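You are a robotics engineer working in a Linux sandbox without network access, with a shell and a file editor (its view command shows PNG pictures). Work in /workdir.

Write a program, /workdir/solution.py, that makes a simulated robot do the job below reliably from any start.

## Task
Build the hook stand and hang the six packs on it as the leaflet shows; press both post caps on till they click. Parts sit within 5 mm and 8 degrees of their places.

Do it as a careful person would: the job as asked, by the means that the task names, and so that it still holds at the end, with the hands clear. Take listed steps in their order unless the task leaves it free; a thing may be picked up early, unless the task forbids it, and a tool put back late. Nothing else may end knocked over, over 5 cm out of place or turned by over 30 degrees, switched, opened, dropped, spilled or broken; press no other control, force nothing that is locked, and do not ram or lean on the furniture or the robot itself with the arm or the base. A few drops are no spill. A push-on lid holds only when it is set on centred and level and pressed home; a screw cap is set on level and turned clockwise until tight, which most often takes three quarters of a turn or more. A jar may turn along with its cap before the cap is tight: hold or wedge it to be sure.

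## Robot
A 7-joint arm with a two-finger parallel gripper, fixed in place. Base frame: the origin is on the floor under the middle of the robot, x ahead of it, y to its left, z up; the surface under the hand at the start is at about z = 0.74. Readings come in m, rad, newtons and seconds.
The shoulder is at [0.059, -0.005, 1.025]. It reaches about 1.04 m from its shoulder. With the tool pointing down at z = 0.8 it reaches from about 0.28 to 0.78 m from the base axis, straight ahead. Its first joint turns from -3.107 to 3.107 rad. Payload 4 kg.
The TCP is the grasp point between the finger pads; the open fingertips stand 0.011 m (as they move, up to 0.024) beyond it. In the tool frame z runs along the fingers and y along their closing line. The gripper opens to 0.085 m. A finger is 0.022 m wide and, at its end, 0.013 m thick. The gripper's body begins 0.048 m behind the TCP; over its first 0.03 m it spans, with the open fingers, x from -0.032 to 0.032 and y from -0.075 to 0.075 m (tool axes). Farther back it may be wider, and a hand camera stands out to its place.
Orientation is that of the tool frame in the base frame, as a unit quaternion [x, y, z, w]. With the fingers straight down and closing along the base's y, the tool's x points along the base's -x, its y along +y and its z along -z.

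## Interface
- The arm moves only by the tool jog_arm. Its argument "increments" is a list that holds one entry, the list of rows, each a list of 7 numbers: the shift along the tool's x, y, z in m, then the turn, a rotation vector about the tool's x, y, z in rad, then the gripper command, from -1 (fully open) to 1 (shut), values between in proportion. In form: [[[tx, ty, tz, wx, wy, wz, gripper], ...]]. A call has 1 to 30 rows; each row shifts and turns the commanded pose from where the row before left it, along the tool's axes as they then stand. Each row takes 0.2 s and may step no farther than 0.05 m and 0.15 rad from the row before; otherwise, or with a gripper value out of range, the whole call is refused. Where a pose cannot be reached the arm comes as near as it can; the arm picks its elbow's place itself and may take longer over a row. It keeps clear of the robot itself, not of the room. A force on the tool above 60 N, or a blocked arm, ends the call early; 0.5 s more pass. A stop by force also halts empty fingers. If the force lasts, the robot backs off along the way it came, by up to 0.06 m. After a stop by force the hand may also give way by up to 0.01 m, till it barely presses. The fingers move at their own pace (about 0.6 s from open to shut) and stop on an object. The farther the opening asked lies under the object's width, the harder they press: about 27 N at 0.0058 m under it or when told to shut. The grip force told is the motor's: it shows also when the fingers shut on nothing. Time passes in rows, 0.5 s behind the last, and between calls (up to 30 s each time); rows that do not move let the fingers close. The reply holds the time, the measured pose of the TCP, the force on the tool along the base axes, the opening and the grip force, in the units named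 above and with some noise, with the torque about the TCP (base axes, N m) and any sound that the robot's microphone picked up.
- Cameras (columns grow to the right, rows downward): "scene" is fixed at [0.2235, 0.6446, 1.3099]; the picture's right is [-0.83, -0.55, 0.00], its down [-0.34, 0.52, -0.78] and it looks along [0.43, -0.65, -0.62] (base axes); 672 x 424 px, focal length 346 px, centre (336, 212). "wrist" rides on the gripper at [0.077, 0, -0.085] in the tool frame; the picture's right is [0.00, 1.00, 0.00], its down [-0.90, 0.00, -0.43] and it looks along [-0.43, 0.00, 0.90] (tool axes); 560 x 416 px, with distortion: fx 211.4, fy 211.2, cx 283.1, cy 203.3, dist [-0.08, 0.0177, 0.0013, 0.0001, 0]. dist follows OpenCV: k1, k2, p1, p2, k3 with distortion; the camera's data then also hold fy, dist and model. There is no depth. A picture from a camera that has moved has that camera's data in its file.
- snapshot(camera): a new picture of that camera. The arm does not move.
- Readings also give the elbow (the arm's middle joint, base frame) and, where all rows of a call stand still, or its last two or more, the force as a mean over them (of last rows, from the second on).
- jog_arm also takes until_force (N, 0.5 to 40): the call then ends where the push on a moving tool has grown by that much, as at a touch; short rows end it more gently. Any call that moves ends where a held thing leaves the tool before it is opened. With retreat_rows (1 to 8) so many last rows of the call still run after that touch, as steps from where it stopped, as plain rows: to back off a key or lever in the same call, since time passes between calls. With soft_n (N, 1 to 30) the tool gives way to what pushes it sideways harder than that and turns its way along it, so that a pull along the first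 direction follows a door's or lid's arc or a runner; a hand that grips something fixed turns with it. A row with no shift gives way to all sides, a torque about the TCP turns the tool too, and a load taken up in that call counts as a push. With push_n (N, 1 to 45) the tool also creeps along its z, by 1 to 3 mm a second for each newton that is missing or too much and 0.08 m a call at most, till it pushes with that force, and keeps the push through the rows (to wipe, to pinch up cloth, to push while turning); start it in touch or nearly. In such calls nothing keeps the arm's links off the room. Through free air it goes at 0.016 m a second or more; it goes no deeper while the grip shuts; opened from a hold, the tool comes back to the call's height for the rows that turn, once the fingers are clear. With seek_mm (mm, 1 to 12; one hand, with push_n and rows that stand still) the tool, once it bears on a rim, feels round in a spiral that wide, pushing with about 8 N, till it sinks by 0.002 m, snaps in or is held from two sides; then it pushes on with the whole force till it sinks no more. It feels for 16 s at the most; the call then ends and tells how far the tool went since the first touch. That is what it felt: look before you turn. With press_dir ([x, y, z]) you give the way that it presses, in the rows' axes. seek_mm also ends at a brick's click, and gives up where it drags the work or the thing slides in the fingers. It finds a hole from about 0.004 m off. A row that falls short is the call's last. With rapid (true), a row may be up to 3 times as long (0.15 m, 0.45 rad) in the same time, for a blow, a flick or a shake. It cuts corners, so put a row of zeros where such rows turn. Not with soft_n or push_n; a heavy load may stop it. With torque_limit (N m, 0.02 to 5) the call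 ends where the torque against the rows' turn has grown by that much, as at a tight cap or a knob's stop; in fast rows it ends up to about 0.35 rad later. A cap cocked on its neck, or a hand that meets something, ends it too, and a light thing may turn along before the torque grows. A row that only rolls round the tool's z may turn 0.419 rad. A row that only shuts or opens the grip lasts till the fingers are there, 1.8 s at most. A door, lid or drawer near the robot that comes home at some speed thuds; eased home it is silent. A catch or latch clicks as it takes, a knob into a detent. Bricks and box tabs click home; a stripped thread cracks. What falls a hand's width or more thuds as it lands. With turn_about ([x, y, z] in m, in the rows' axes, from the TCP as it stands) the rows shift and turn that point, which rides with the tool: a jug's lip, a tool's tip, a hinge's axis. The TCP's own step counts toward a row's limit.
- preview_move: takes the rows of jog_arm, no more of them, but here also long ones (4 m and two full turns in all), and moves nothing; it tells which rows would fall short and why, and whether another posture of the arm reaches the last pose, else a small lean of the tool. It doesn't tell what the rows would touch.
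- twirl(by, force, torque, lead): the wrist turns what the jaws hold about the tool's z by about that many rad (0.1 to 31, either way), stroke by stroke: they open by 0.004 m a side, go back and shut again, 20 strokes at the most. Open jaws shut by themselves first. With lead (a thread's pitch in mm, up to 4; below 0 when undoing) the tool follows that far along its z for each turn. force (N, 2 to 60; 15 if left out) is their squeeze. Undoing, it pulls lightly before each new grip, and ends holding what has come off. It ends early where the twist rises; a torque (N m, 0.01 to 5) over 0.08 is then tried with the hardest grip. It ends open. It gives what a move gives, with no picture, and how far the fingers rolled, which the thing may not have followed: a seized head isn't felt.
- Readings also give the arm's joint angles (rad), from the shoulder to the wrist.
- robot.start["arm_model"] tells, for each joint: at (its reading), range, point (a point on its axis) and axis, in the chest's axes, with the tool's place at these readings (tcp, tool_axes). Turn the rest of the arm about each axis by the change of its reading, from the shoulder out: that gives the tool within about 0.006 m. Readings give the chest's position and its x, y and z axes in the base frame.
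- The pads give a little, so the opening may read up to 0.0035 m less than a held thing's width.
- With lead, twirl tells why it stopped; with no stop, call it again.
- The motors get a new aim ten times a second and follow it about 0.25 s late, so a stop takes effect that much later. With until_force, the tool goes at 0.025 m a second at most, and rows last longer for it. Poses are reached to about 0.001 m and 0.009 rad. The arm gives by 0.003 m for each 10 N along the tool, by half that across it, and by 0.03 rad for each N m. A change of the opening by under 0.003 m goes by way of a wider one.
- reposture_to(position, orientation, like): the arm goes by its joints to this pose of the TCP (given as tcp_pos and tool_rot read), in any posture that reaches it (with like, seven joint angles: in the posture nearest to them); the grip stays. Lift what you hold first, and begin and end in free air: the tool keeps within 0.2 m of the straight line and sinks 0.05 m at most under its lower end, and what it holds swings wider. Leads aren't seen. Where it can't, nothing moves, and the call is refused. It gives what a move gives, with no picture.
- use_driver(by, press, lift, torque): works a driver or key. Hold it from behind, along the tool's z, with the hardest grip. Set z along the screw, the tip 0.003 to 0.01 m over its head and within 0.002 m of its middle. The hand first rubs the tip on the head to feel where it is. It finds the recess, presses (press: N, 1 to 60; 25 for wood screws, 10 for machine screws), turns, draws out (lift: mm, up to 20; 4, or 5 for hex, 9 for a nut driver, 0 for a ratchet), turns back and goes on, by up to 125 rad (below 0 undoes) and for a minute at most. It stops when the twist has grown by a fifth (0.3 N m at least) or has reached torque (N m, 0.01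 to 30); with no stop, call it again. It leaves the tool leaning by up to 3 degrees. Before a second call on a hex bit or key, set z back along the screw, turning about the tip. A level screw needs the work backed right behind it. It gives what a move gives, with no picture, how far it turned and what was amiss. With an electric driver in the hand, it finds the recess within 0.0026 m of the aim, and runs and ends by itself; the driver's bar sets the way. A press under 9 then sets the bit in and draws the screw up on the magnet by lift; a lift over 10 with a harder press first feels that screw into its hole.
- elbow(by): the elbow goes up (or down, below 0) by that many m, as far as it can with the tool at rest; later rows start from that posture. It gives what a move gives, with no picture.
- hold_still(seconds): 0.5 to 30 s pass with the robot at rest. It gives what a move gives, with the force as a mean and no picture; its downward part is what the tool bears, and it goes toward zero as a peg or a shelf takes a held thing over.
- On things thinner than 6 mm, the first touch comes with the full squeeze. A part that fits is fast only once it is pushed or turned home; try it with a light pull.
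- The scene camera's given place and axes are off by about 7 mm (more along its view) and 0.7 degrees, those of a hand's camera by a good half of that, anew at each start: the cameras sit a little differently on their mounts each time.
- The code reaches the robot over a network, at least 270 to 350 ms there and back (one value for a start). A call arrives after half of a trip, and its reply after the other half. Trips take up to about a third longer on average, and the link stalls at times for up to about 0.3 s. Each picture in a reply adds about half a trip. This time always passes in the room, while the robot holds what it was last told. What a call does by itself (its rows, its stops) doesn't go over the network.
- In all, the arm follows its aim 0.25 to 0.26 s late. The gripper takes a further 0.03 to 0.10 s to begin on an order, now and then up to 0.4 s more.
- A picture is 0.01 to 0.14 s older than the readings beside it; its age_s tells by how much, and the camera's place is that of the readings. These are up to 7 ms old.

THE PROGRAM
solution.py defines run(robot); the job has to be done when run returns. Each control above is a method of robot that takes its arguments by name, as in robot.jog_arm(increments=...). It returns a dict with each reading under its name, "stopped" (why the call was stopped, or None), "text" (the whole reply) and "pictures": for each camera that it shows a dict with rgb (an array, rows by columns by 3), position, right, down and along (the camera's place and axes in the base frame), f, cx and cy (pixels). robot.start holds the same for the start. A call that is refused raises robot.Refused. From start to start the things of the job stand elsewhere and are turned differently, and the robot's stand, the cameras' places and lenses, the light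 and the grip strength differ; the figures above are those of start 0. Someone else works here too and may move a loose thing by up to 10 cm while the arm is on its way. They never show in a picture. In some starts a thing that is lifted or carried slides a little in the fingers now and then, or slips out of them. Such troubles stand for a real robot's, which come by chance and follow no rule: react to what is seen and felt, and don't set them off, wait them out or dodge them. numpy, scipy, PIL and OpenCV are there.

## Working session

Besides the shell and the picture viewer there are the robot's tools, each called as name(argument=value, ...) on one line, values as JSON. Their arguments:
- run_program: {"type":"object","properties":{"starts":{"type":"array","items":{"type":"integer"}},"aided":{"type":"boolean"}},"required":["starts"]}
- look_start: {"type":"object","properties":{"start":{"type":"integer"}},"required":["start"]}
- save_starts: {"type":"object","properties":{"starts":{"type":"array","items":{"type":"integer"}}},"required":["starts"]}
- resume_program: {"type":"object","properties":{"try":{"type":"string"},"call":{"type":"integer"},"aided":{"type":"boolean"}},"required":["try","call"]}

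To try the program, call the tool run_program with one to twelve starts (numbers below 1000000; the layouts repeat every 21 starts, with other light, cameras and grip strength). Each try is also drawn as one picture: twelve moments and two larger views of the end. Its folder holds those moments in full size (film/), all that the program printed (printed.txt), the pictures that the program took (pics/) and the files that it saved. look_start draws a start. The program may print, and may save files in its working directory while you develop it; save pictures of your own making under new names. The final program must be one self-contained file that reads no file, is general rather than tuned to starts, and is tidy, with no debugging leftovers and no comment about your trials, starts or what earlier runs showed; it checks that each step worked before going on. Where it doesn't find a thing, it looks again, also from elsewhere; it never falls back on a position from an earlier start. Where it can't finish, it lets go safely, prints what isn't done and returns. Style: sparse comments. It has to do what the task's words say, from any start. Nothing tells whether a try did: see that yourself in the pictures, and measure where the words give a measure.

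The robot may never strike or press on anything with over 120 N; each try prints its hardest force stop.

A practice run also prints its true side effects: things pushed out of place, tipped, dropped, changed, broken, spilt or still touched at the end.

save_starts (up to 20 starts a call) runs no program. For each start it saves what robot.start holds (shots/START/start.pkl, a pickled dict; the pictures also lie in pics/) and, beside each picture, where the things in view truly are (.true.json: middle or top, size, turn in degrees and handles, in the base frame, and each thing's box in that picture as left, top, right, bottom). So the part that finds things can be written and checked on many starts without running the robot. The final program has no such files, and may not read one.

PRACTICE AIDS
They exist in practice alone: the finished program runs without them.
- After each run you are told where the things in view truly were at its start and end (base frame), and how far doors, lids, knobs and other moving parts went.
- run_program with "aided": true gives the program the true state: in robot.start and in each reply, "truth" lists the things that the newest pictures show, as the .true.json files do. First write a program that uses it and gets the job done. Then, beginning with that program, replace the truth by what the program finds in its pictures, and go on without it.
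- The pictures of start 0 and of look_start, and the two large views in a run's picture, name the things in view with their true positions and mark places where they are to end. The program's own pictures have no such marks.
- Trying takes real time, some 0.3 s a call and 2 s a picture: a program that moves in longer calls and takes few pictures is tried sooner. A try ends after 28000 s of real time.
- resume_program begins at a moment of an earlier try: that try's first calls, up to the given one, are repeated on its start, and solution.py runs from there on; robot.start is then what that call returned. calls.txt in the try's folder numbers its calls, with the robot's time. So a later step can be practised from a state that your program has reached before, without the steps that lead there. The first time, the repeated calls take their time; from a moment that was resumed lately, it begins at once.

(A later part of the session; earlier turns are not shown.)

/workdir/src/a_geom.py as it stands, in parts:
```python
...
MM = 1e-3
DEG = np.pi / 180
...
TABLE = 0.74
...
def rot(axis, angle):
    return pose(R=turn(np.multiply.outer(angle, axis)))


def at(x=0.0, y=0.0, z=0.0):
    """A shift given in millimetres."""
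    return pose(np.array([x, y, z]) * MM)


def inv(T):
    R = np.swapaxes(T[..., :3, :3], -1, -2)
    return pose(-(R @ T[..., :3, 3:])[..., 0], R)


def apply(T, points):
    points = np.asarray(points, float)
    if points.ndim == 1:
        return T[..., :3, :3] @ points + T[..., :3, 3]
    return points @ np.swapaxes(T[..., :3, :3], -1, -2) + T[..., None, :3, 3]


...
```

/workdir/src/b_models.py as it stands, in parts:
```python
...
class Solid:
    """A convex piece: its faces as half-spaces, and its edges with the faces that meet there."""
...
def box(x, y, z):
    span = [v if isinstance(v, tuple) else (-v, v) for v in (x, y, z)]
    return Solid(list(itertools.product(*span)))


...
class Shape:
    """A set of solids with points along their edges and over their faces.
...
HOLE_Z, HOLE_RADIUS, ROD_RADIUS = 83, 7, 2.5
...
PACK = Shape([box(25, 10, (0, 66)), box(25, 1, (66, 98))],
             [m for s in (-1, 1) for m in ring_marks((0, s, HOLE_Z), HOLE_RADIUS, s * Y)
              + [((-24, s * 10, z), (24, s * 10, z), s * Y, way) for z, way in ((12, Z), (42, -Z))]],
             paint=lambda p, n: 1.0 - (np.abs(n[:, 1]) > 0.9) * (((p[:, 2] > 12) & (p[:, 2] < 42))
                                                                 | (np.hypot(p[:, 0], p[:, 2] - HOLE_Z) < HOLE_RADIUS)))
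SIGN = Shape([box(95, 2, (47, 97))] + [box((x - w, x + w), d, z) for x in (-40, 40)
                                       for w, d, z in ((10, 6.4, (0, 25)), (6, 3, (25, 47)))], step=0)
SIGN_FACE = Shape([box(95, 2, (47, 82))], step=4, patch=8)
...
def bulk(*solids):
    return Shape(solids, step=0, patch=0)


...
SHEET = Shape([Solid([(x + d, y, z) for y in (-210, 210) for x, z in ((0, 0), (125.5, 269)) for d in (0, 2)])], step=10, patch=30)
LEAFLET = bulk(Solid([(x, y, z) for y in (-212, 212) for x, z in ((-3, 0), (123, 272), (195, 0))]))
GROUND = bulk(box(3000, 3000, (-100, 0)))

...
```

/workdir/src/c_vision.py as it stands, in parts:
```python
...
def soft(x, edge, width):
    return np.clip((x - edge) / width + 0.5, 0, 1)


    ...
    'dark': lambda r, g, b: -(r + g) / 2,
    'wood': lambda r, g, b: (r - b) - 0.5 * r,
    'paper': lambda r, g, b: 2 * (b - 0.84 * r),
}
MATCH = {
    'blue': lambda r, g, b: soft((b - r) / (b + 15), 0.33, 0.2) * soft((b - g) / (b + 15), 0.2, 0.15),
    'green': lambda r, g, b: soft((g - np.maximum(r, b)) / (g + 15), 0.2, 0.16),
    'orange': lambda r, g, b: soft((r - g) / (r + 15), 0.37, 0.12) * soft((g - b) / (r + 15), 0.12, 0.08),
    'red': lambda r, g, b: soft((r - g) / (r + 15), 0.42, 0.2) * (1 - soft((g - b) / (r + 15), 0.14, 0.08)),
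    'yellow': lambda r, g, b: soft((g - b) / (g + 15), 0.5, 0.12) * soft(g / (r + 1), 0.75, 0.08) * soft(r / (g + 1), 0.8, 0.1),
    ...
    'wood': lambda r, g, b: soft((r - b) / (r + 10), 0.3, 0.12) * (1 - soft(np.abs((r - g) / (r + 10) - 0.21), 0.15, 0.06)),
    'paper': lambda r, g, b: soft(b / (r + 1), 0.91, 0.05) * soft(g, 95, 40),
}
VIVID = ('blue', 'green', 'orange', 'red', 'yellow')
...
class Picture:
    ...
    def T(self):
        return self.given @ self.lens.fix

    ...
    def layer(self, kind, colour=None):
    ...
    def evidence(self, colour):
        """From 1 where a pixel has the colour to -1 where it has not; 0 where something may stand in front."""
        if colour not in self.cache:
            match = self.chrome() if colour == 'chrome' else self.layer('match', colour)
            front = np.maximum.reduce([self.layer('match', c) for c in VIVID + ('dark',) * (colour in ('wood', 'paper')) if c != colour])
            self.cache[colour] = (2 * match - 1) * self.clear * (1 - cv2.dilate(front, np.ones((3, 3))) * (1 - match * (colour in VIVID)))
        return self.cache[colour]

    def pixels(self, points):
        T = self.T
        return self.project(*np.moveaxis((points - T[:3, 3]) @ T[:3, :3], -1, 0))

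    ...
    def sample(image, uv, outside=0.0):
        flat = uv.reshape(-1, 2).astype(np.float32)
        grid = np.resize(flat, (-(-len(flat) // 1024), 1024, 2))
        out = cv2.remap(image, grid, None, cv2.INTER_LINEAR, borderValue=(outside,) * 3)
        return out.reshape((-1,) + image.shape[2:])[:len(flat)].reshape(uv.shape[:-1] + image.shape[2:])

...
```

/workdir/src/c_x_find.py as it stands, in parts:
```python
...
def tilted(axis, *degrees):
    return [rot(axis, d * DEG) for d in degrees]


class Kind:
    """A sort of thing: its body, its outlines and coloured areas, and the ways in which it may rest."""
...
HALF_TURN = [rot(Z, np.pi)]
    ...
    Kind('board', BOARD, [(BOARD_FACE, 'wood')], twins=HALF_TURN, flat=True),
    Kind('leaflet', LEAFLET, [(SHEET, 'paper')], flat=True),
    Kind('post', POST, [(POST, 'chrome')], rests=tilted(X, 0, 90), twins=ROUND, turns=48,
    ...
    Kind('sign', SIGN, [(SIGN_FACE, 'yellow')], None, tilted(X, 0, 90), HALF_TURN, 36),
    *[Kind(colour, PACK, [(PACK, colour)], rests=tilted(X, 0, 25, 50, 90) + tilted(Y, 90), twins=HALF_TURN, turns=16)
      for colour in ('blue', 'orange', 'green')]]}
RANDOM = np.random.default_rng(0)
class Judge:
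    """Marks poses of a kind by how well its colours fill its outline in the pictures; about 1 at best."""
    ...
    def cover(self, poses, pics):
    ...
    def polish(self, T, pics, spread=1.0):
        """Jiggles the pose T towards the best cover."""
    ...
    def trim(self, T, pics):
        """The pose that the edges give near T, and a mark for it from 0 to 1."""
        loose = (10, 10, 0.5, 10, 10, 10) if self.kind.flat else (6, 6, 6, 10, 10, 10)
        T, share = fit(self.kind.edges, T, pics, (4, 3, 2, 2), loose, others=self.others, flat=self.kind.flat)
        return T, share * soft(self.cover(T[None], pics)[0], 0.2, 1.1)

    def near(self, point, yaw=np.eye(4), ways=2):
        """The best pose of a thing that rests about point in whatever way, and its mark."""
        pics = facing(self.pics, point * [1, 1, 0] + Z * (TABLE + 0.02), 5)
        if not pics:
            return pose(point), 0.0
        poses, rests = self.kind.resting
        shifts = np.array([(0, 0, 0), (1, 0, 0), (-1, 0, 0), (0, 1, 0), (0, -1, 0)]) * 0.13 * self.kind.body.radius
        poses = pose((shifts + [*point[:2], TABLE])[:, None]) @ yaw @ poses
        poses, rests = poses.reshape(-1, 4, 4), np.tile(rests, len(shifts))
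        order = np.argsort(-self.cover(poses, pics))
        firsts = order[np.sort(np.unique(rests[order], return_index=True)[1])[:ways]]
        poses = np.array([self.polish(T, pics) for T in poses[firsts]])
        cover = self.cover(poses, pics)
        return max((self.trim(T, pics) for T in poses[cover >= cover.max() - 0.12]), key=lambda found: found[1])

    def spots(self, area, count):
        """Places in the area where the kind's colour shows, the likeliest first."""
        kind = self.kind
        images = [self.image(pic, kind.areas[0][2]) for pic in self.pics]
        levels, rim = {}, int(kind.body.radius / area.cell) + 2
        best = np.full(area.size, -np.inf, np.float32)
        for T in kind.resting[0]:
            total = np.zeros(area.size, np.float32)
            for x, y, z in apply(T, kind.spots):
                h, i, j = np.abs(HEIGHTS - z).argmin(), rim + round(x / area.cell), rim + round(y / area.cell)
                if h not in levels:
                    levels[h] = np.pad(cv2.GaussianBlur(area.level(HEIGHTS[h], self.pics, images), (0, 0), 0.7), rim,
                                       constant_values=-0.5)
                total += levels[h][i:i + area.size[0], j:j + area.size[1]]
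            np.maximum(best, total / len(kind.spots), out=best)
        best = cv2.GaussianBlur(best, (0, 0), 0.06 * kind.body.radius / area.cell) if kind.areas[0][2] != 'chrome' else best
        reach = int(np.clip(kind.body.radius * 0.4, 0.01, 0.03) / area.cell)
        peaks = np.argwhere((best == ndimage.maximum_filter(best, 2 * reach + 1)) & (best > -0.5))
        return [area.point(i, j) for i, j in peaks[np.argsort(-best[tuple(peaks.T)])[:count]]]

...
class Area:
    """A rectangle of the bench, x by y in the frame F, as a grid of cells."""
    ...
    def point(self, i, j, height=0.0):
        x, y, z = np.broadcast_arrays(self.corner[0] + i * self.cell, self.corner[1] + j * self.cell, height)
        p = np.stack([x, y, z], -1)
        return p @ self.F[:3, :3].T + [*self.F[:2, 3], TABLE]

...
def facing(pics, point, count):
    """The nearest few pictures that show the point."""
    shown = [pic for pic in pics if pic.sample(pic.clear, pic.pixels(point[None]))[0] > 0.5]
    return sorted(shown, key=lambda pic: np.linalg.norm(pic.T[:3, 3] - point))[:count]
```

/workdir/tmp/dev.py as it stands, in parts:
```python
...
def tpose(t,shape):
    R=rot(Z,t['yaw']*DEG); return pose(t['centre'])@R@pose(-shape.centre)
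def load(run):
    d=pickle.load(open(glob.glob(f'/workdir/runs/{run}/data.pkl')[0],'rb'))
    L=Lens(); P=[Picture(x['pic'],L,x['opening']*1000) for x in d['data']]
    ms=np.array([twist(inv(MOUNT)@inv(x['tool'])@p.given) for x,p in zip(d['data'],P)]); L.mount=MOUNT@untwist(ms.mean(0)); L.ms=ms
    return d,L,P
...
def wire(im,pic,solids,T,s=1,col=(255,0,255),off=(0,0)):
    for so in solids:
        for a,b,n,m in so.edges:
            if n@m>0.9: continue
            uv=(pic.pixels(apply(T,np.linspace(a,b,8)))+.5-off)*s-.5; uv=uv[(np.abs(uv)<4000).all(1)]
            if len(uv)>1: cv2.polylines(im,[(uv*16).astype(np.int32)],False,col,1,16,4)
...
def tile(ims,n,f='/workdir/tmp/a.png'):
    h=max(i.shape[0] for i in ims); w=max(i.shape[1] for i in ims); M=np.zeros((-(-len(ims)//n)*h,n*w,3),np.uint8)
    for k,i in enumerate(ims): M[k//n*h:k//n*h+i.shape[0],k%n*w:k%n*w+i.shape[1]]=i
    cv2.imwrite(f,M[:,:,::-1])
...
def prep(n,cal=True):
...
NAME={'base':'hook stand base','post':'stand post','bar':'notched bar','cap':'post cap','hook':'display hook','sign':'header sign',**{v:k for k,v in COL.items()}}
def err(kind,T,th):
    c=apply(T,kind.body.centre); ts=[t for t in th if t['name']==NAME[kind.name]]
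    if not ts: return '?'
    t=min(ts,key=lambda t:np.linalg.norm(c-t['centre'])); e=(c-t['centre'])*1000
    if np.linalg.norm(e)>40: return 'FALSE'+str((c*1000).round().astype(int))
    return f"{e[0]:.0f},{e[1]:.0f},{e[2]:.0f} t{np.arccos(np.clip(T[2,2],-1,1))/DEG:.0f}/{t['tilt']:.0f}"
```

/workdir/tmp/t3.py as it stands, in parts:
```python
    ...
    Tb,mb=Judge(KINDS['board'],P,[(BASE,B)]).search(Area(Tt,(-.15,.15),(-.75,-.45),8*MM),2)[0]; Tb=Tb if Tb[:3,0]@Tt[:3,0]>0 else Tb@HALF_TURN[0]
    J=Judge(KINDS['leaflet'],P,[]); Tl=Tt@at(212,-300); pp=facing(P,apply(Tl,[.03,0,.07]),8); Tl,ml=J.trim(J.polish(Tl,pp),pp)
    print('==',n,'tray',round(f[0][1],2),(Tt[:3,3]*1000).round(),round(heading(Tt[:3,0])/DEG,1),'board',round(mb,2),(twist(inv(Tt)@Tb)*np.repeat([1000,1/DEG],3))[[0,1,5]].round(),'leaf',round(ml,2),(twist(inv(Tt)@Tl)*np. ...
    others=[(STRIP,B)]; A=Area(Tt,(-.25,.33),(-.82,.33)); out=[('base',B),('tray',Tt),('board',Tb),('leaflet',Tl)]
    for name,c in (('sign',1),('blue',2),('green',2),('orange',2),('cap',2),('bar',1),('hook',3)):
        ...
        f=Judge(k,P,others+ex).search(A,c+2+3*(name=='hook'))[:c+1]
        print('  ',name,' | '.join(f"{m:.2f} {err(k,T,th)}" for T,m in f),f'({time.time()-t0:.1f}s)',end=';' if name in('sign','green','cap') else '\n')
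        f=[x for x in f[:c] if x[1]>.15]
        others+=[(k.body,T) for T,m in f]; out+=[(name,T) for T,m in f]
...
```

View /workdir/tmp/a.png

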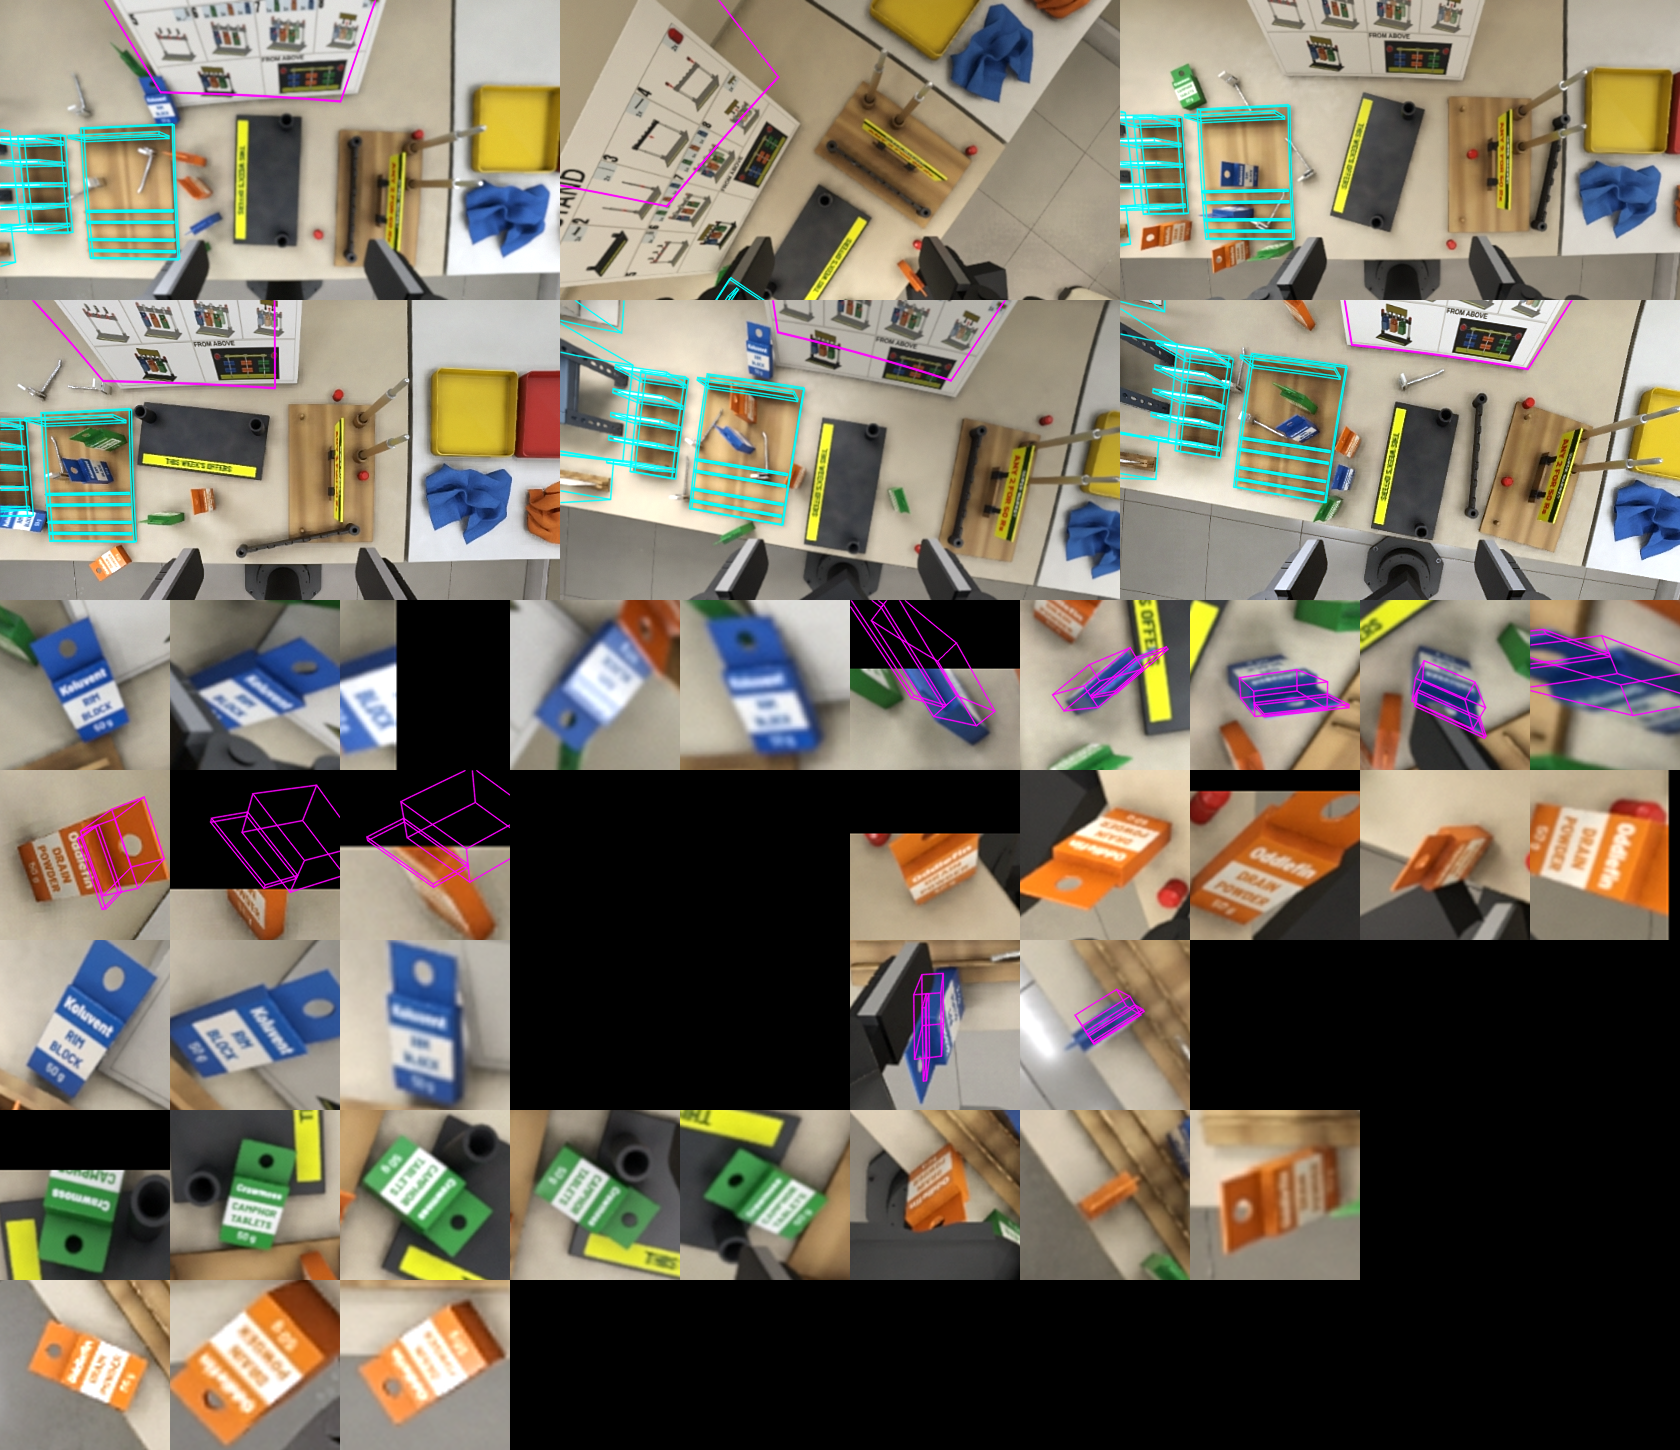

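```bash
cd /workdir; ls runs/007_start1 runs/007_start1/pics | head -30 | tr '\n' ' '; cat > tmp/t4.py <<'E'
exec(open('tmp/dev.py').read())
ims=[]
for n in (5,10,18):
    d,L,P,th,B=prep(n); F=dict(pickle.load(open(f'tmp/found{n}.pkl','rb')))['leaflet']
    g=np.mgrid[150:-10:-.5,220:-220:-.5]; pts=apply(F,np.dstack([g[0]*np.sin(25*DEG),g[1],g[0]*np.cos(25*DEG)])*MM)
    p=facing(P,apply(F,[.03,-.1,.06]),1)[0]
    im=np.clip(p.sample(p.raw*L.gain,p.pixels(pts)),0,255).astype(np.uint8); im[::20,:10]=(255,0,0); im[:10,::20]=(255,0,0); im[::100,:25]=(255,0,0); im[:25,40::100]=(255,0,0)
    ims.append(im)
tile(ims,1)
lo=[];
for n in range(21):
    th=[]
    for f in glob.glob(f'shots/{n}/pics/*.true.json'): th+=json.load(open(f))['things']
    S=[t for t in th if t['name']=='header sign'][0]; F=inv(rot(Z,round(S['yaw']/45)*45*DEG)); s=apply(F,S['centre'])
    for t in th: lo.append((t['name'][:9],*((apply(F,t['centre'])-s)[:2]*1000-[0,587])))
for k in sorted(set(l[0] for l in lo)):
    a=np.array([l[1:] for l in lo if l[0]==k]); print(k,a.min(0).round(),a.max(0).round())
E
python3 tmp/t4.py
```

```text
runs/007_start1: calls.txt data.pkl film film.png log.txt pics printed.txt solution.py  runs/007_start1/pics: 000_scene.json 000_scene.png 000_wrist.json 000_wrist.png 005_wrist.json 005_wrist.png 009_wrist.json 009_wrist.png 013_wrist.json 013_wrist.png 017_wrist.json 017_wrist.png 021_wrist.json 021_wrist.png 025_wrist.json 025_wrist.png 029_wrist.json 029_wrist.png 033_wrist.json camphor t [-193. -387.] [297. 193.]
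display h [-219. -433.] [263. 159.]
drain pow [-216. -386.] [272. 219.]
header si [   0. -587.] [   0. -587.]
hook stan [ -78. -330.] [  84. -245.]
notched b [-178. -740.] [ 102. -326.]
post cap [-195. -744.] [ 288. -304.]
rim block [-198. -357.] [292. 189.]
stand pos [  33. -665.] [ 121. -653.]
```

View /workdir/tmp/a.png

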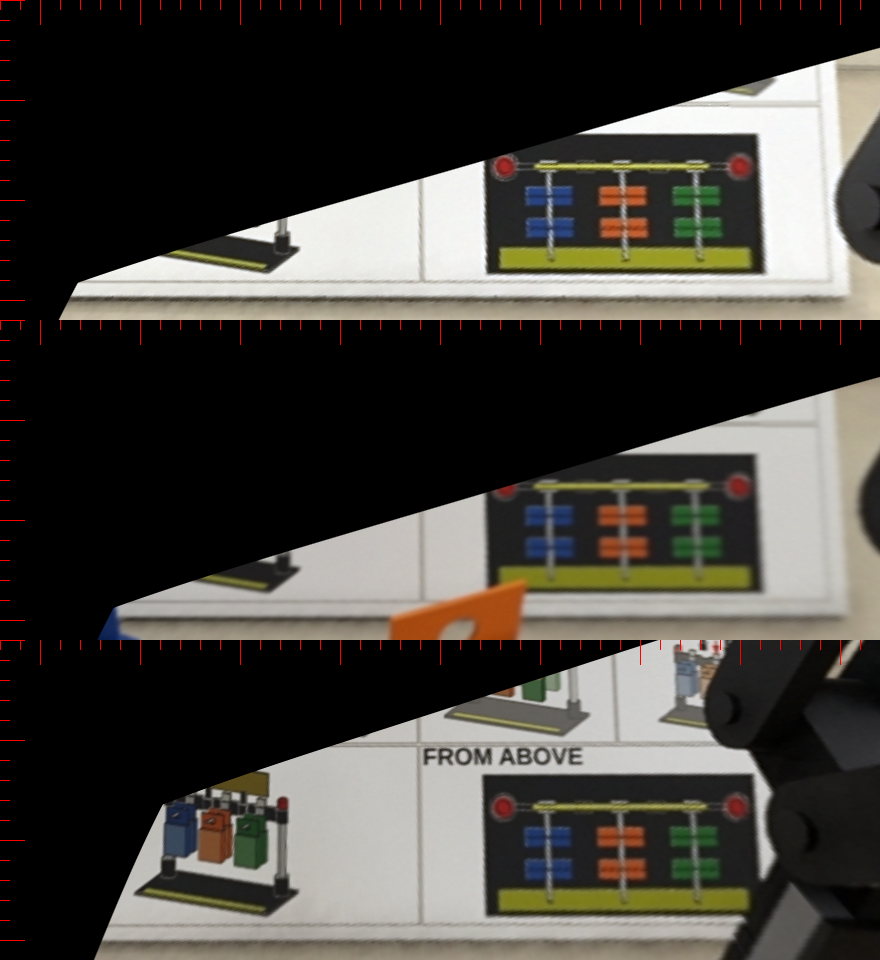

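```bash
cd /workdir; python3 - <<'E'
s=open('src/b_models.py').read()
a=s.index("SHEET = "); b=s.index("GROUND =")
s=s[:a]+'''

def on_sheet(y, up, **options):
    return Shape([Solid([(0.45 * s + d, v, 0.893 * s) for v in y for s in up for d in (0, 0.5)])], **options)


PANEL = on_sheet((-168, -32), (13, 83), step=5, patch=10)
MARGIN = on_sheet((-25, 40), (5, 90), step=0, patch=14)
LEAFLET = bulk(Solid([(x, y, z) for y in (-213, 213) for x, z in ((-4, 0), (128, 270), (195, 0))]))
'''+s[b:]
s=s.replace('''                                                                 | (np.hypot(p[:, 0], p[:, 2] - HOLE_Z) < HOLE_RADIUS)))
''','''                                                                 | (np.hypot(p[:, 0], p[:, 2] - HOLE_Z) < HOLE_RADIUS)))
LABEL = Shape([box(25, 10, (12, 42))], step=0, patch=9, paint=lambda p, n: 0.7 * (np.abs(n[:, 1]) > 0.9))
''')
open('src/b_models.py','w').write(s)
s=open('src/c_vision.py').read()
s=s.replace('''        if colour not in self.cache:
            match =''','''        if colour.endswith('label') and colour not in self.cache:
            width = int(np.clip(self.focal[0] * 0.02 / (self.T[2, 3] - TABLE - 0.03), 5, 40)) * 2 + 1
            own = self.evidence(colour.split()[0])
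            between_ends = cv2.morphologyEx(own, cv2.MORPH_CLOSE, np.ones((width, width), np.uint8))
            self.cache[colour] = np.maximum(between_ends * (1 - 0.8 * cv2.erode(np.maximum(own, 0), np.ones((5, 5)))),
                                            self.layer('match', 'paper') - 1) * self.clear
        if colour not in self.cache:
            match =''')
s=s.replace("    'paper': lambda r, g, b: 2 * (b - 0.84 * r),\n","").replace("soft(b / (r + 1), 0.91, 0.05) * soft(g, 95, 40)","soft(b / (r + 1), 0.89, 0.05) * soft(g, 95, 40)")
s=s.replace("""    'wood': lambda r, g, b: (r - b) - 0.5 * r,""","""    'wood': lambda r, g, b: (r - b) - 0.25 * r,""")
open('src/c_vision.py','w').write(s)
s=open('src/c_x_find.py').read()
s=s.replace("Kind('leaflet', LEAFLET, [(SHEET, 'paper')], flat=True)","Kind('leaflet', LEAFLET, [(PANEL, 'dark')], [(PANEL, 'dark'), (MARGIN, 'paper')], flat=True)")
s=s.replace("*[Kind(colour, PACK, [(PACK, colour)], rests=tilted(X, 0, 25, 50, 90) + tilted(Y, 90), twins=HALF_TURN, turns=16)\n","*[Kind(colour, PACK, [(PACK, colour)], [(PACK, colour), (LABEL, colour + ' label')],\n           tilted(X, 0, 25, 50, 85) + tilted(Y, 90), HALF_TURN, 16)\n")
s=s.replace("shifts = np.array([(0, 0, 0), (1, 0, 0), (-1, 0, 0), (0, 1, 0), (0, -1, 0)]) * 0.13 * self.kind.body.radius","shifts = np.r_[[0 * X], rot(Z, np.arange(6) * np.pi / 3)[:, :3, 0], 2 * rot(Z, np.arange(6) * np.pi / 3 + 0.5)[:, :3, 0]]\n        shifts = shifts[:max(1, 2000 // len(poses))] * 0.16 * self.kind.body.radius")
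s=s.replace("best > -0.5","best > -0.65")
open('src/c_x_find.py','w').write(s)
s=open('tmp/t3.py').read()
s=s.replace("Tl=Tt@at(212,-300); pp=facing(P,apply(Tl,[.03,0,.07]),8); Tl,ml=J.trim(J.polish(Tl,pp),pp)","Tl=Tt@at(212,-300); pp=facing(P,apply(Tl,PANEL.centre),6); G=np.array([Tl@at(u,v) for u in range(-60,61,10) for v in range(-120,121,10)]); Tl,ml=J.trim(J.polish(G[J.cover(G,pp).argmax()],pp,.4),pp)")
s=s.replace("Area(Tt,(-.25,.33),(-.82,.33))","Area(Tt,(-.27,.4),(-.8,.3))").replace("""' | '.join(f"{m:.2f} {err(k,T,th)}" for T,m in f),f'({time.time()-t0:.1f}s)',end=';' if name in('sign','green','cap') else '\\n')""","""'|'.join(f"{m:.2f} {err(k,T,th)}" for T,m in f if m>.08),end=';' if name not in('orange','hook') else '\\n')""")
open('tmp/t3.py','w').write(s)
E
export OMP_NUM_THREADS=1 OPENBLAS_NUM_THREADS=1; time (python3 tmp/t3.py "RUNS[:6]" > tmp/o1 2>&1 & python3 tmp/t3.py "RUNS[6:]" > tmp/o2 2>&1; wait); cat tmp/o1 tmp/o2
```

```text
== 0 tray 0.67 [485. 377. 740.] 0.1 board 0.64 [ -22. -601.   -2.] leaf 0.83 [ 212. -338.    3.] 2.8
   sign 0.46 1,-0,-1 t2/0;   blue 0.57 1,0,-0 t48/48|0.18 3,5,8 t11/0;   green 0.48 1,-0,1 t1/0|0.44 1,0,-1 t1/0;   orange 0.45 1,0,2 t0/0|0.40 1,0,-0 t1/0
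   cap 0.48 2,-0,0 t92/0|0.19 2,-2,-8 t98/0;   bar 0.78 1,-0,-0 t2/0;   hook 0.66 1,0,-1 t5/4|0.63 1,1,-0 t5/5|0.45 4,0,0 t5/4|0.22 FALSE[523 538 768]
== 1 tray 0.69 [484. 426. 740.] 0.0 board 0.8 [   5. -600.   -3.] leaf 0.83 [ 222. -284.   -1.] 2.6
   sign 0.52 -0,-0,-1 t4/0;   blue 0.38 -1,-0,-1 t1/0|0.19 1,0,-1 t3/0;   green 0.60 0,1,-1 t25/25|0.56 -0,0,3 t0/0;   orange 0.47 0,-1,-0 t0/0|0.44 -1,-1,-0 t0/0
   cap 0.74 -0,0,-0 t88/0|0.63 -0,0,1 t4/0;   bar 0.65 -1,-1,-0 t1/0;   hook 0.59 1,-1,-0 t80/90|0.49 1,-0,-0 t1/1|0.35 3,1,4 t21/9|0.31 FALSE[400 591 762]
== 2 tray 0.68 [485. 376. 740.] 0.1 board 0.79 [  -1. -592.   -0.] leaf 0.81 [ 214. -283.    3.] 2.4
   sign 0.51 0,-0,1 t6/0;   blue 0.45 -0,-2,0 t1/0|0.42 0,-1,-0 t1/0;   green 0.47 1,-1,2 t1/0|0.42 1,-1,3 t2/0;   orange 0.41 -1,-1,3 t3/0|0.39 0,-0,4 t1/0
   cap 0.43 -0,-0,-0 t87/0|0.31 0,0,1 t52/0;   bar 0.92 -0,-1,-0 t0/0;   hook 0.69 0,-1,0 t4/3|0.69 0,-0,-1 t8/4|0.46 -1,-2,0 t85/90|0.09 FALSE[ 315 -171  760]
== 3 tray 0.73 [142. 603. 740.] 50.9 board 0.77 [ -53. -588.   -6.] leaf 0.76 [ 181. -302.  -10.] 2.2
   sign 0.61 -0,-1,0 t7/0|0.61 -0,-1,1 t7/0;   blue 0.43 -1,3,-6 t8/0|0.20 -1,-1,5 t1/0;   green 0.49 -0,-1,0 t17/18|0.20 6,-12,1 t103/80;   orange 0.44 0,-1,1 t0/0|0.34 -0,-1,2 t1/0
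   cap 0.61 -0,-1,1 t82/0|0.43 -0,-1,-1 t92/0;   bar 0.61 -1,-1,0 t2/0;   hook 0.60 -1,-1,-0 t4/4|0.56 -0,-1,-1 t5/4|0.55 -0,-0,-1 t8/4|0.37 FALSE[-77 714 770]
== 5 tray 0.69 [146. 679. 740.] 45.1 board 0.73 [ -19. -603.   -6.] leaf 0.73 [ 221. -317.    2.] 2.3
   sign 0.55 -0,-3,-2 t6/0;   blue 0.54 -1,-2,1 t0/0|0.44 -1,-1,-1 t1/0;   green 0.65 -2,0,1 t3/0|0.59 -0,-1,0 t1/0;   orange 0.39 -1,-0,1 t0/0|0.27 16,3,-4 t26/0
   cap 0.65 0,-2,-4 t91/0|0.62 -1,-1,-0 t11/0;   bar 0.93 -0,-1,-0 t0/0;   hook 0.56 -0,-0,-2 t5/4|0.53 0,0,-1 t11/4|0.47 -1,2,-0 t8/4|0.35 FALSE[ 70 862 770]
== 7 tray 0.78 [573. -40. 740.] -45.0 board 0.66 [   1. -592.    0.] leaf 0.0 [ 213. -352.    3.] 2.2
   sign 0.58 -0,0,-4 t8/0;   blue 0.37 -1,1,0 t1/0|0.35 -0,-0,1 t0/0;   green 0.48 0,0,-1 t10/10|0.42 -1,0,-0 t1/0;   orange 0.26 -0,0,0 t1/0|0.22 -10,-8,2 t25/0
   cap 0.71 1,2,2 t7/0|0.63 2,0,2 t87/0|0.14 FALSE[573 164 767];   bar 0.64 -1,0,-0 t2/0;   hook 0.52 -0,0,-1 t5/4|0.50 -1,-0,-0 t7/4|0.35 -0,1,2 t4/4
== 10 tray 0.77 [535. 328. 740.] 0.1 board 0.83 [  -1. -592.   -0.] leaf 0.69 [ 193. -310.    3.] 2.6
   sign 0.63 1,0,-0 t5/0;   blue 0.17 8,-4,2 t12/0|0.17 6,-1,1 t8/0;   green 0.47 1,0,0 t0/0|0.44 -0,1,-1 t4/0;   orange 0.50 1,1,0 t1/0|0.41 0,1,-1 t1/0
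   cap 0.51 -0,1,-2 t97/0|0.42 1,0,-1 t91/0|0.16 FALSE[640   6 753];   bar 0.52 0,0,-0 t2/0;   hook 0.63 1,1,-3 t5/4|0.62 1,-1,-1 t79/78|0.56 1,1,-1 t4/4|0.27 FALSE[365 330 761]
== 14 tray 0.69 [535. 376. 740.] 0.1 board 0.79 [  13. -591.   -0.] leaf 0.0 [ 219. -384.   -2.] 2.8
   sign 0.73 1,-3,-1 t7/0;   blue 0.54 0,-1,-0 t0/0|0.31 0,-1,-1 t1/0;   green 0.54 -0,-0,-1 t1/0|0.09 -25,-11,0 t88/90;   orange 0.29 0,-0,-0 t4/0|0.28 0,-1,1 t1/0
   cap 0.58 1,-1,1 t100/0|0.57 1,-2,0 t11/0;   bar 0.72 1,-1,-1 t0/0;   hook 0.67 -0,-2,-2 t82/83|0.53 2,-2,1 t90/90|0.17 FALSE[464 571 759]|0.14 2,-0,-1 t14/2
== 15 tray 0.76 [536. 476. 740.] 0.1 board 0.46 [  14. -592.   -0.] leaf 0.74 [ 210. -302.    0.] 2.4
   sign 0.48 2,-1,-5 t7/0;   blue 0.61 1,-1,0 t50/50|0.54 1,-0,1 t1/0;   green 0.56 1,-1,1 t0/0|0.50 -0,-1,2 t4/0;   orange 0.54 1,-1,-0 t0/0
   cap 0.75 3,-2,-0 t9/0|0.37 1,-0,-2 t92/0;   bar 0.20 6,-18,2 t3/0;   hook 0.62 1,-1,-0 t4/4|0.60 0,-0,1 t4/4|0.53 1,0,-1 t5/4|0.26 FALSE[506 738 766]
== 17 tray 0.8 [147. 609. 740.] 45.0 board 0.79 [  -0. -592.   -0.] leaf 0.77 [ 203. -254.    0.] 1.9
   sign 0.54 1,1,-1 t6/0;   blue 0.57 -0,0,1 t45/46|0.37 -1,0,-0 t1/0;   green 0.66 -1,1,0 t1/0|0.47 -0,-1,0 t1/0;   orange 0.42 0,1,-0 t1/0|0.28 2,1,18 t13/0
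   cap 0.57 -0,0,1 t9/0|0.24 1,-1,-0 t91/0;   bar 0.69 1,-0,-1 t2/0|0.08 FALSE[219 337 809];   hook 0.62 1,-0,-1 t91/93|0.47 -1,1,-1 t5/4|0.34 -2,-0,0 t8/4|0.28 FALSE[281 478 746]
== 18 tray 0.66 [436. 425. 740.] 0.1 board 0.74 [  -1. -591.   -0.] leaf 0.83 [ 214. -282.    0.] 2.4
   sign 0.61 1,-1,-1 t7/0|0.61 1,-1,-1 t7/0;   blue 0.54 2,-2,-1 t0/0|0.47 -0,-1,2 t11/10;   green 0.61 2,1,1 t89/83|0.40 1,-1,0 t1/0;   orange 0.64 1,-1,-0 t0/0|0.42 1,-2,-0 t1/0
   cap 0.64 1,-0,0 t7/0|0.57 1,-2,-1 t27/0;   bar 0.85 1,-2,0 t0/0;   hook 0.57 2,-1,-1 t5/4|0.52 1,-1,-2 t4/5|0.31 -0,-2,1 t106/104|0.22 FALSE[347 661 770]
== 20 tray 0.72 [433. 428. 740.] 0.1 board 0.78 [ -10. -596.   -3.] leaf 0.76 [ 197. -331.    0.] 2.5
   sign 0.57 -1,1,-0 t6/0;   blue 0.47 -2,1,-1 t1/0|0.23 8,4,8 t13/15;   green 0.61 -2,2,1 t1/0|0.46 -2,1,4 t1/0;   orange 0.34 -2,1,0 t1/0|0.22 -11,-5,1 t2/0
   cap 0.35 -3,1,-1 t90/0|0.33 -2,0,-2 t88/90|0.12 FALSE[325 248 763];   bar 0.59 -2,0,-0 t1/0|0.16 FALSE[191  75 762];   hook 0.66 -1,1,-2 t5/4|0.63 -3,-2,-1 t8/13|0.55 -2,1,-0 t3/4|0.39 FALSE[237 445 771]
real	2m9.122s
user	4m11.939s
sys	0m1.958s
```

```bash
cd /workdir; cat >> tmp/dev.py <<'E'
def zoom(p,c,mm,size,img=None):
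    uv=p.pixels(np.array([c]))[0]; w=211*mm*MM/np.linalg.norm(p.T[:3,3]-c); s=size/w; off=uv-w/2
    img=np.clip(p.raw*p.lens.gain,0,255).astype(np.uint8) if img is None else img
    return cv2.warpAffine(img,np.array([[s,0,(.5-off[0])*s-.5],[0,s,(.5-off[1])*s-.5]]),(size,size),flags=cv2.INTER_CUBIC),s,off
E
cat > tmp/t4.py <<'E'
exec(open('tmp/dev.py').read())
ims=[]
for n,name in ((0,'blue'),(10,'blue'),(7,'orange'),(17,'orange'),(20,'orange')):
    d,L,P,th,B=prep(n); F=[T for k,T in pickle.load(open(f'tmp/found{n}.pkl','rb')) if k==name]
    ts=[t for t in th if t['name']==NAME[name]]
    t=max(ts,key=lambda t:min(np.linalg.norm(apply(T,PACK.centre)-t['centre']) for T in F)); c=np.array(t['centre']); T=min(F,key=lambda T:np.linalg.norm(apply(T,PACK.centre)-c))
    pp=facing(P,c*[1,1,0]+[0,0,.76],5); J=Judge(KINDS[name],P,[]); Tt=tpose(t,PACK)
    print(n,J.cover(np.array([Tt,T]),pp),J.trim(Tt,pp)[1],J.trim(T,pp)[1],J.near(c)[1])
    for p in pp:
        im,s,off=zoom(p,c,170,190); wire(im,p,PACK.solids,T,s,off=off); ims.append(im)
        e=np.dstack([(p.evidence(name)+1)*127,(p.evidence(name+' label')+1)*127,(p.evidence(name)+1)*127]).astype(np.uint8)
        im,s,off=zoom(p,c,170,190,e); wire(im,p,PACK.solids,Tt,s,(255,0,0),off=off); ims.append(im)
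    ims+=[np.zeros((190,190,3),np.uint8)]*(10-2*len(pp))
tile(ims,10)
E
python3 tmp/t4.py
```

```text
0 [0.276 0.341] 0.3896828841566961 0.17824885649358405 0.17729187164572502
10 [0.38  0.277] 0.371095444075944 0.17955532076019834 0.18719842017270513
7 [0.335 0.365] 0.3839557439674253 0.22282361568897288 0.38179957368567824
17 [0.199 0.285] 0.28080999664742307 0.28171802669106066 0.31359137060774345
20 [0.319 0.353] 0.32045434740979006 0.18982181829752307 0.17544095536739812
```

View /workdir/tmp/a.png

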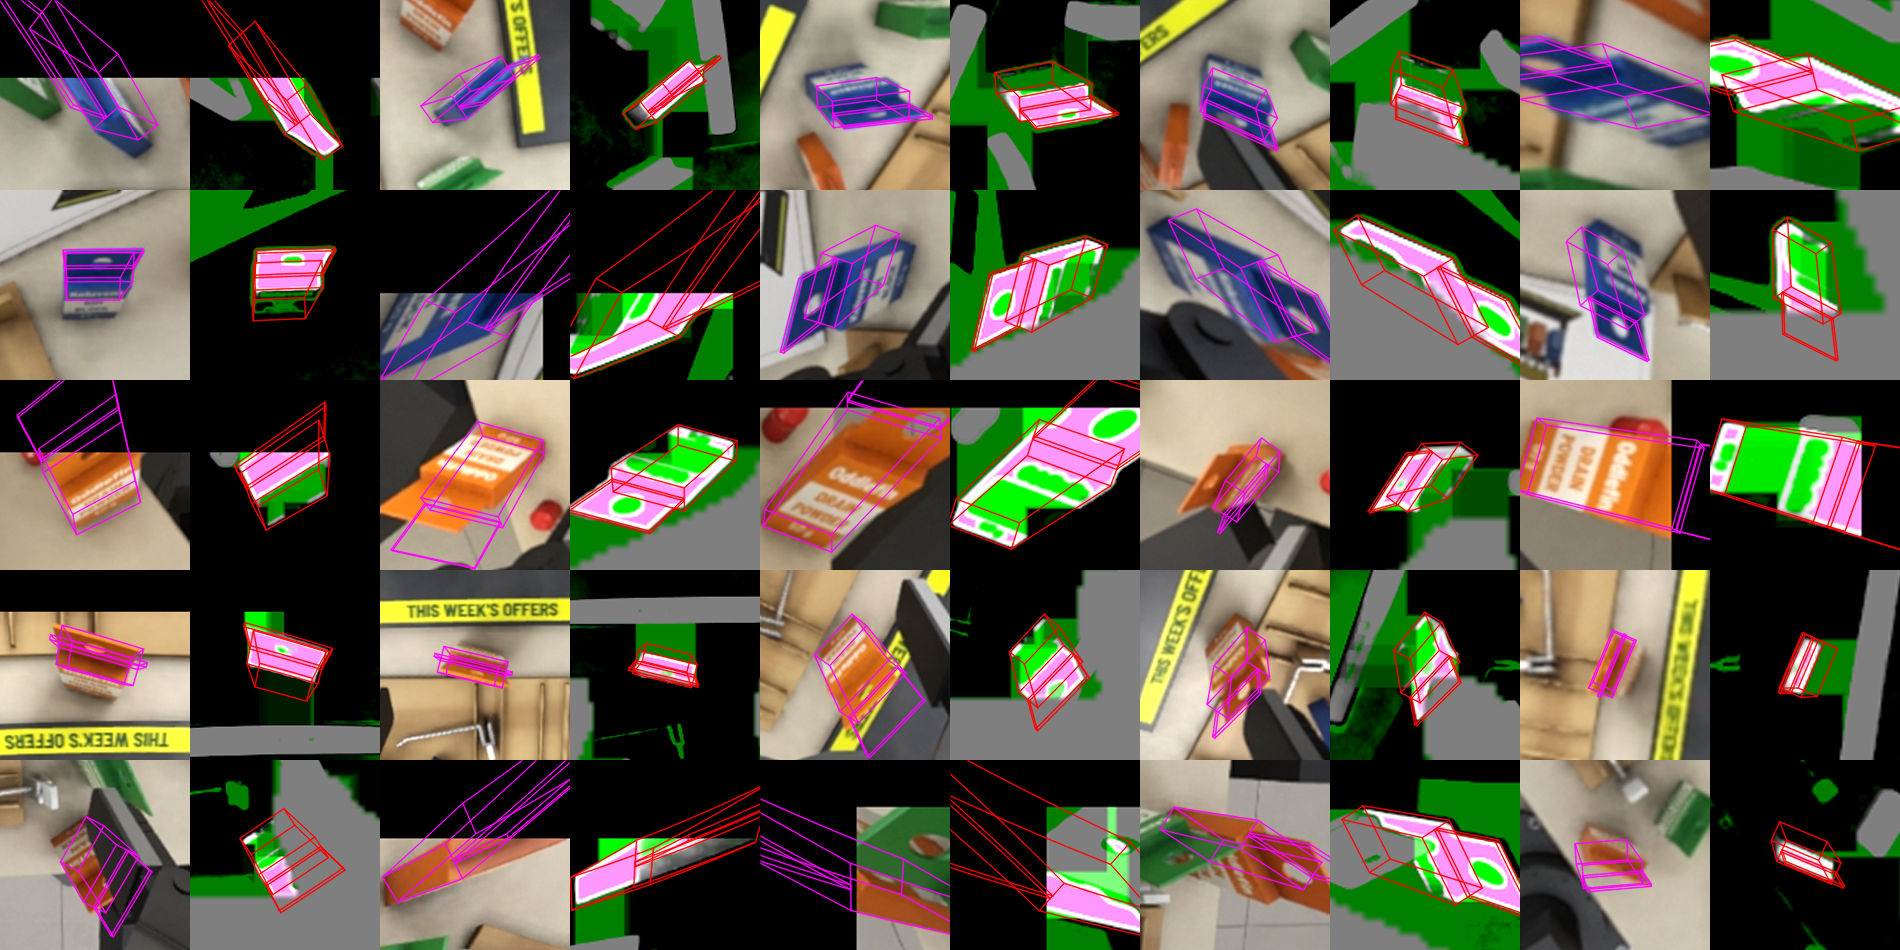

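```bash
cd /workdir; python3 - <<'E'
s=open('src/b_models.py').read()
a=s.index("             paint=lambda p, n: 1.0 - (np.abs"); b=s.index("SIGN = ")
s=s[:a]+'''             paint=lambda p, n: 1.0 - (np.abs(n[:, 1]) > 0.9) * ((p[:, 2] < 66) | (np.hypot(p[:, 0], p[:, 2] - HOLE_Z) < HOLE_RADIUS)))
PRINT = Shape([box(25, 10, (0, 66))], step=0, patch=9, paint=lambda p, n: 0.8 * (np.abs(n[:, 1]) > 0.9))
'''+s[b:]
open('src/b_models.py','w').write(s)
s=open('src/c_vision.py').read()
a=s.index("        if colour.endswith('label')"); b=s.index("        if colour not in self.cache:\n            match =")
s=s[:a]+s[b:]
s=s.replace('''            front = np.maximum.reduce([self.layer('match', c) for c in VIVID + ('dark',) * (colour in ('wood', 'paper')) if c != colour])
            self.cache[colour] = (2 * match - 1) * self.clear * (1 - cv2.dilate(front, np.ones((3, 3))) * (1 - match * (colour in VIVID)))
''','''            own = colour.split()[0]
            if own != colour:
                width = int(np.clip(self.focal[0] * 0.012 / (self.T[2, 3] - TABLE - 0.03), 3, 30)) * 2 + 1
                match = cv2.morphologyEx(match, cv2.MORPH_CLOSE, np.ones((width, width), np.uint8))
                match = np.maximum(match, 0.4 * self.layer('match', 'paper'))
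            front = np.maximum.reduce([self.layer('match', c) for c in VIVID + ('dark',) * (own in ('wood', 'paper')) if c != own])
            front = cv2.dilate(front, np.ones((3, 3))) * (1 - match * (colour in VIVID))
            self.cache[colour] = (2 * match - 1) * self.clear * (1 - front)
''')
s=s.replace("""    'red': lambda r, g, b: soft((r - g) / (r + 15), 0.42""","""    'blue print': lambda r, g, b: soft((b - r) / (b + 15), 0.12, 0.12),
    'green print': lambda r, g, b: soft((g - r) / (g + 15), 0.04, 0.08) * soft((g - b) / (g + 15), 0.05, 0.06),
    'orange print': lambda r, g, b: soft((r - g) / (r + 15), 0.16, 0.1) * soft((r - g) / (np.abs(r - b) + 4), 0.5, 0.08),
    'red': lambda r, g, b: soft((r - g) / (r + 15), 0.42""")
s=s.replace("soft((b - r) / (b + 15), 0.33, 0.2) * soft((b - g) / (b + 15), 0.2, 0.15)","soft((b - r) / (b + 15), 0.27, 0.2) * soft((b - g) / (b + 15), 0.15, 0.15)").replace("soft((g - np.maximum(r, b)) / (g + 15), 0.2, 0.16)","soft((g - np.maximum(r, b)) / (g + 15), 0.15, 0.16)")
s=s.replace("soft((r - g) / (r + 15), 0.37, 0.12) * soft((g - b) / (r + 15), 0.12, 0.08),","soft((r - g) / (r + 15), 0.3, 0.12) * soft((g - b) / (r + 15), 0.12, 0.08)\n    * soft((r - g) / (np.abs(r - b) + 4), 0.5, 0.08),")
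open('src/c_vision.py','w').write(s)
s=open('src/c_x_find.py').read()
s=s.replace("(LABEL, colour + ' label')","(PRINT, colour + ' print')")
s=s.replace("""    shown = [pic for pic in pics if pic.sample(pic.clear, pic.pixels(point[None]))[0] > 0.5]
    return sorted(shown, key=lambda pic: np.linalg.norm(pic.T[:3, 3] - point))[:count]""","""    around = point + 0.03 * np.array([0 * X, X, -X, Y, -Y, Z, 2 * Z])
    worth = [pic.sample(pic.clear, pic.pixels(around)).mean() ** 2 / np.linalg.norm(pic.T[:3, 3] - point) for pic in pics]
    return [pics[k] for k in np.argsort(worth)[::-1][:count] if worth[k] > 0.3]""")
s=s.replace("    def near(self, point, yaw=np.eye(4), ways=2):","    def near(self, point, yaw=np.eye(4), ways=3):")
s=s.replace("poses = np.array([self.polish(T, pics) for T in poses[firsts]])","poses = np.array([self.polish(T, pics) for T in poses[firsts[cover[firsts] >= cover.max() - 0.25]]])").replace("        order = np.argsort(-self.cover(poses, pics))\n","        cover = self.cover(poses, pics)\n        if cover.max() < -0.25:\n            return poses[0], 0.0\n        order = np.argsort(-cover)\n")
open('src/c_x_find.py','w').write(s)
E
export OMP_NUM_THREADS=1 OPENBLAS_NUM_THREADS=1; time (python3 tmp/t3.py "RUNS[:6]" > tmp/o1 2>&1 & python3 tmp/t3.py "RUNS[6:]" > tmp/o2 2>&1; wait); cat tmp/o1 tmp/o2 | grep -v "^   cap" | sed 's/tray.*leaf/leaf/'
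```

```text
== 0 leaf 0.81 [ 213. -337.    3.] 3.3
   sign 0.52 1,-0,-1 t2/0;   blue 0.61 1,0,0 t47/48|0.59 1,1,0 t0/0;   green 0.56 1,1,-1 t1/0|0.53 1,-1,1 t1/0;   orange 0.63 1,0,1 t1/0|0.58 1,0,-0 t1/0
== 1 leaf 0.83 [ 222. -284.   -1.] 2.9
   sign 0.51 -0,-0,-1 t4/0;   blue 0.56 -1,-0,-1 t1/0|0.51 -1,-0,-1 t1/0;   green 0.63 0,1,-1 t25/25|0.62 -1,-0,-1 t0/0;   orange 0.68 -1,-1,-0 t0/0|0.66 0,-1,-0 t0/0
== 2 leaf 0.81 [ 214. -282.    3.] 2.6
   sign 0.46 0,-1,-2 t6/0;   blue 0.56 -0,-1,0 t1/0|0.45 0,-1,0 t1/0;   green 0.66 1,-0,1 t1/0|0.52 0,-1,0 t1/0;   orange 0.63 -0,-1,0 t0/0|0.58 -0,-1,1 t1/0
== 3 leaf 0.78 [ 181. -302.  -10.] 2.6
   sign 0.58 -0,-1,0 t7/0;   blue 0.48 -2,3,-6 t8/0|0.32 -1,-1,5 t1/0;   green 0.60 -1,-1,0 t16/18|0.53 0,-1,0 t81/80;   orange 0.63 0,-1,2 t0/0|0.58 -0,-1,-0 t1/0
== 5 leaf 0.74 [ 221. -317.    2.] 2.2
   sign 0.53 1,-4,-3 t8/0;   blue 0.67 -1,-2,-0 t1/0|0.66 -1,-1,-1 t0/0;   green 0.62 -1,-1,0 t1/0|0.59 -2,-1,-1 t0/0;   orange 0.60 -1,-0,-0 t0/0|0.41 10,1,3 t23/0
== 7 leaf 0.0 [ 213. -352.    3.] 2.4
   sign 0.54 -0,1,-1 t7/0;   blue 0.62 -0,-0,1 t0/0|0.50 -1,0,-0 t1/0;   green 0.58 -0,-0,-0 t10/10|0.53 -1,0,-1 t1/0;   orange 0.59 -1,1,0 t0/0|0.58 -0,0,0 t1/0
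== 10 leaf 0.7 [ 193. -310.    3.] 3.1
   sign 0.60 1,0,-0 t5/0;   blue 0.61 1,1,0 t0/0|0.56 1,1,1 t1/0;   green 0.59 0,0,1 t1/0|0.56 -0,1,-1 t3/0;   orange 0.65 1,1,0 t1/0|0.60 0,1,-0 t1/0
== 14 leaf 0.0 [ 218. -385.   -2.] 3.0
   sign 0.63 1,-2,-4 t1/0;   blue 0.60 1,-1,-0 t0/0|0.55 0,-1,-1 t1/0;   green 0.62 -0,-0,-1 t1/0|0.56 2,-1,-1 t93/90;   orange 0.74 -0,-2,2 t1/0|0.63 0,-1,-1 t1/0
== 15 leaf 0.74 [ 210. -302.    0.] 2.6
   sign 0.49 2,-0,-0 t8/0;   blue 0.68 1,-0,1 t1/0|0.67 1,-1,0 t50/50;   green 0.64 1,-1,1 t1/0|0.60 1,-1,0 t0/0;   orange 0.70 1,-1,-0 t0/0|0.70 1,-0,2 t93/90
== 17 leaf 0.78 [ 203. -254.    0.] 1.9
   sign 0.54 1,1,-1 t5/0;   blue 0.61 -0,0,1 t45/46|0.59 -1,-0,1 t45/46|0.46 -2,2,-4 t2/0;   green 0.66 -1,1,0 t1/0|0.55 -0,-1,0 t1/0;   orange 0.65 0,1,-0 t1/0|0.61 -1,-0,1 t1/0
== 18 leaf 0.83 [ 214. -269.    0.] 2.4
   sign 0.57 1,-1,-1 t7/0|0.57 1,-1,-1 t6/0;   blue 0.64 2,-2,-1 t0/0|0.59 1,-2,-1 t10/10;   green 0.62 2,1,2 t89/83|0.53 1,-1,-0 t1/0;   orange 0.69 1,-1,-0 t0/0|0.61 1,-2,-0 t1/0
== 20 leaf 0.76 [ 197. -331.    0.] 2.4
   sign 0.53 -9,1,0 t6/0;   blue 0.53 -2,1,-1 t1/0|0.40 4,2,-2 t4/15;   green 0.62 -2,1,1 t2/0|0.51 -2,1,-0 t1/0;   orange 0.70 -2,1,-0 t0/0|0.59 -2,1,-0 t1/0
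real	2m20.864s
user	4m33.106s
sys	0m2.356s
```

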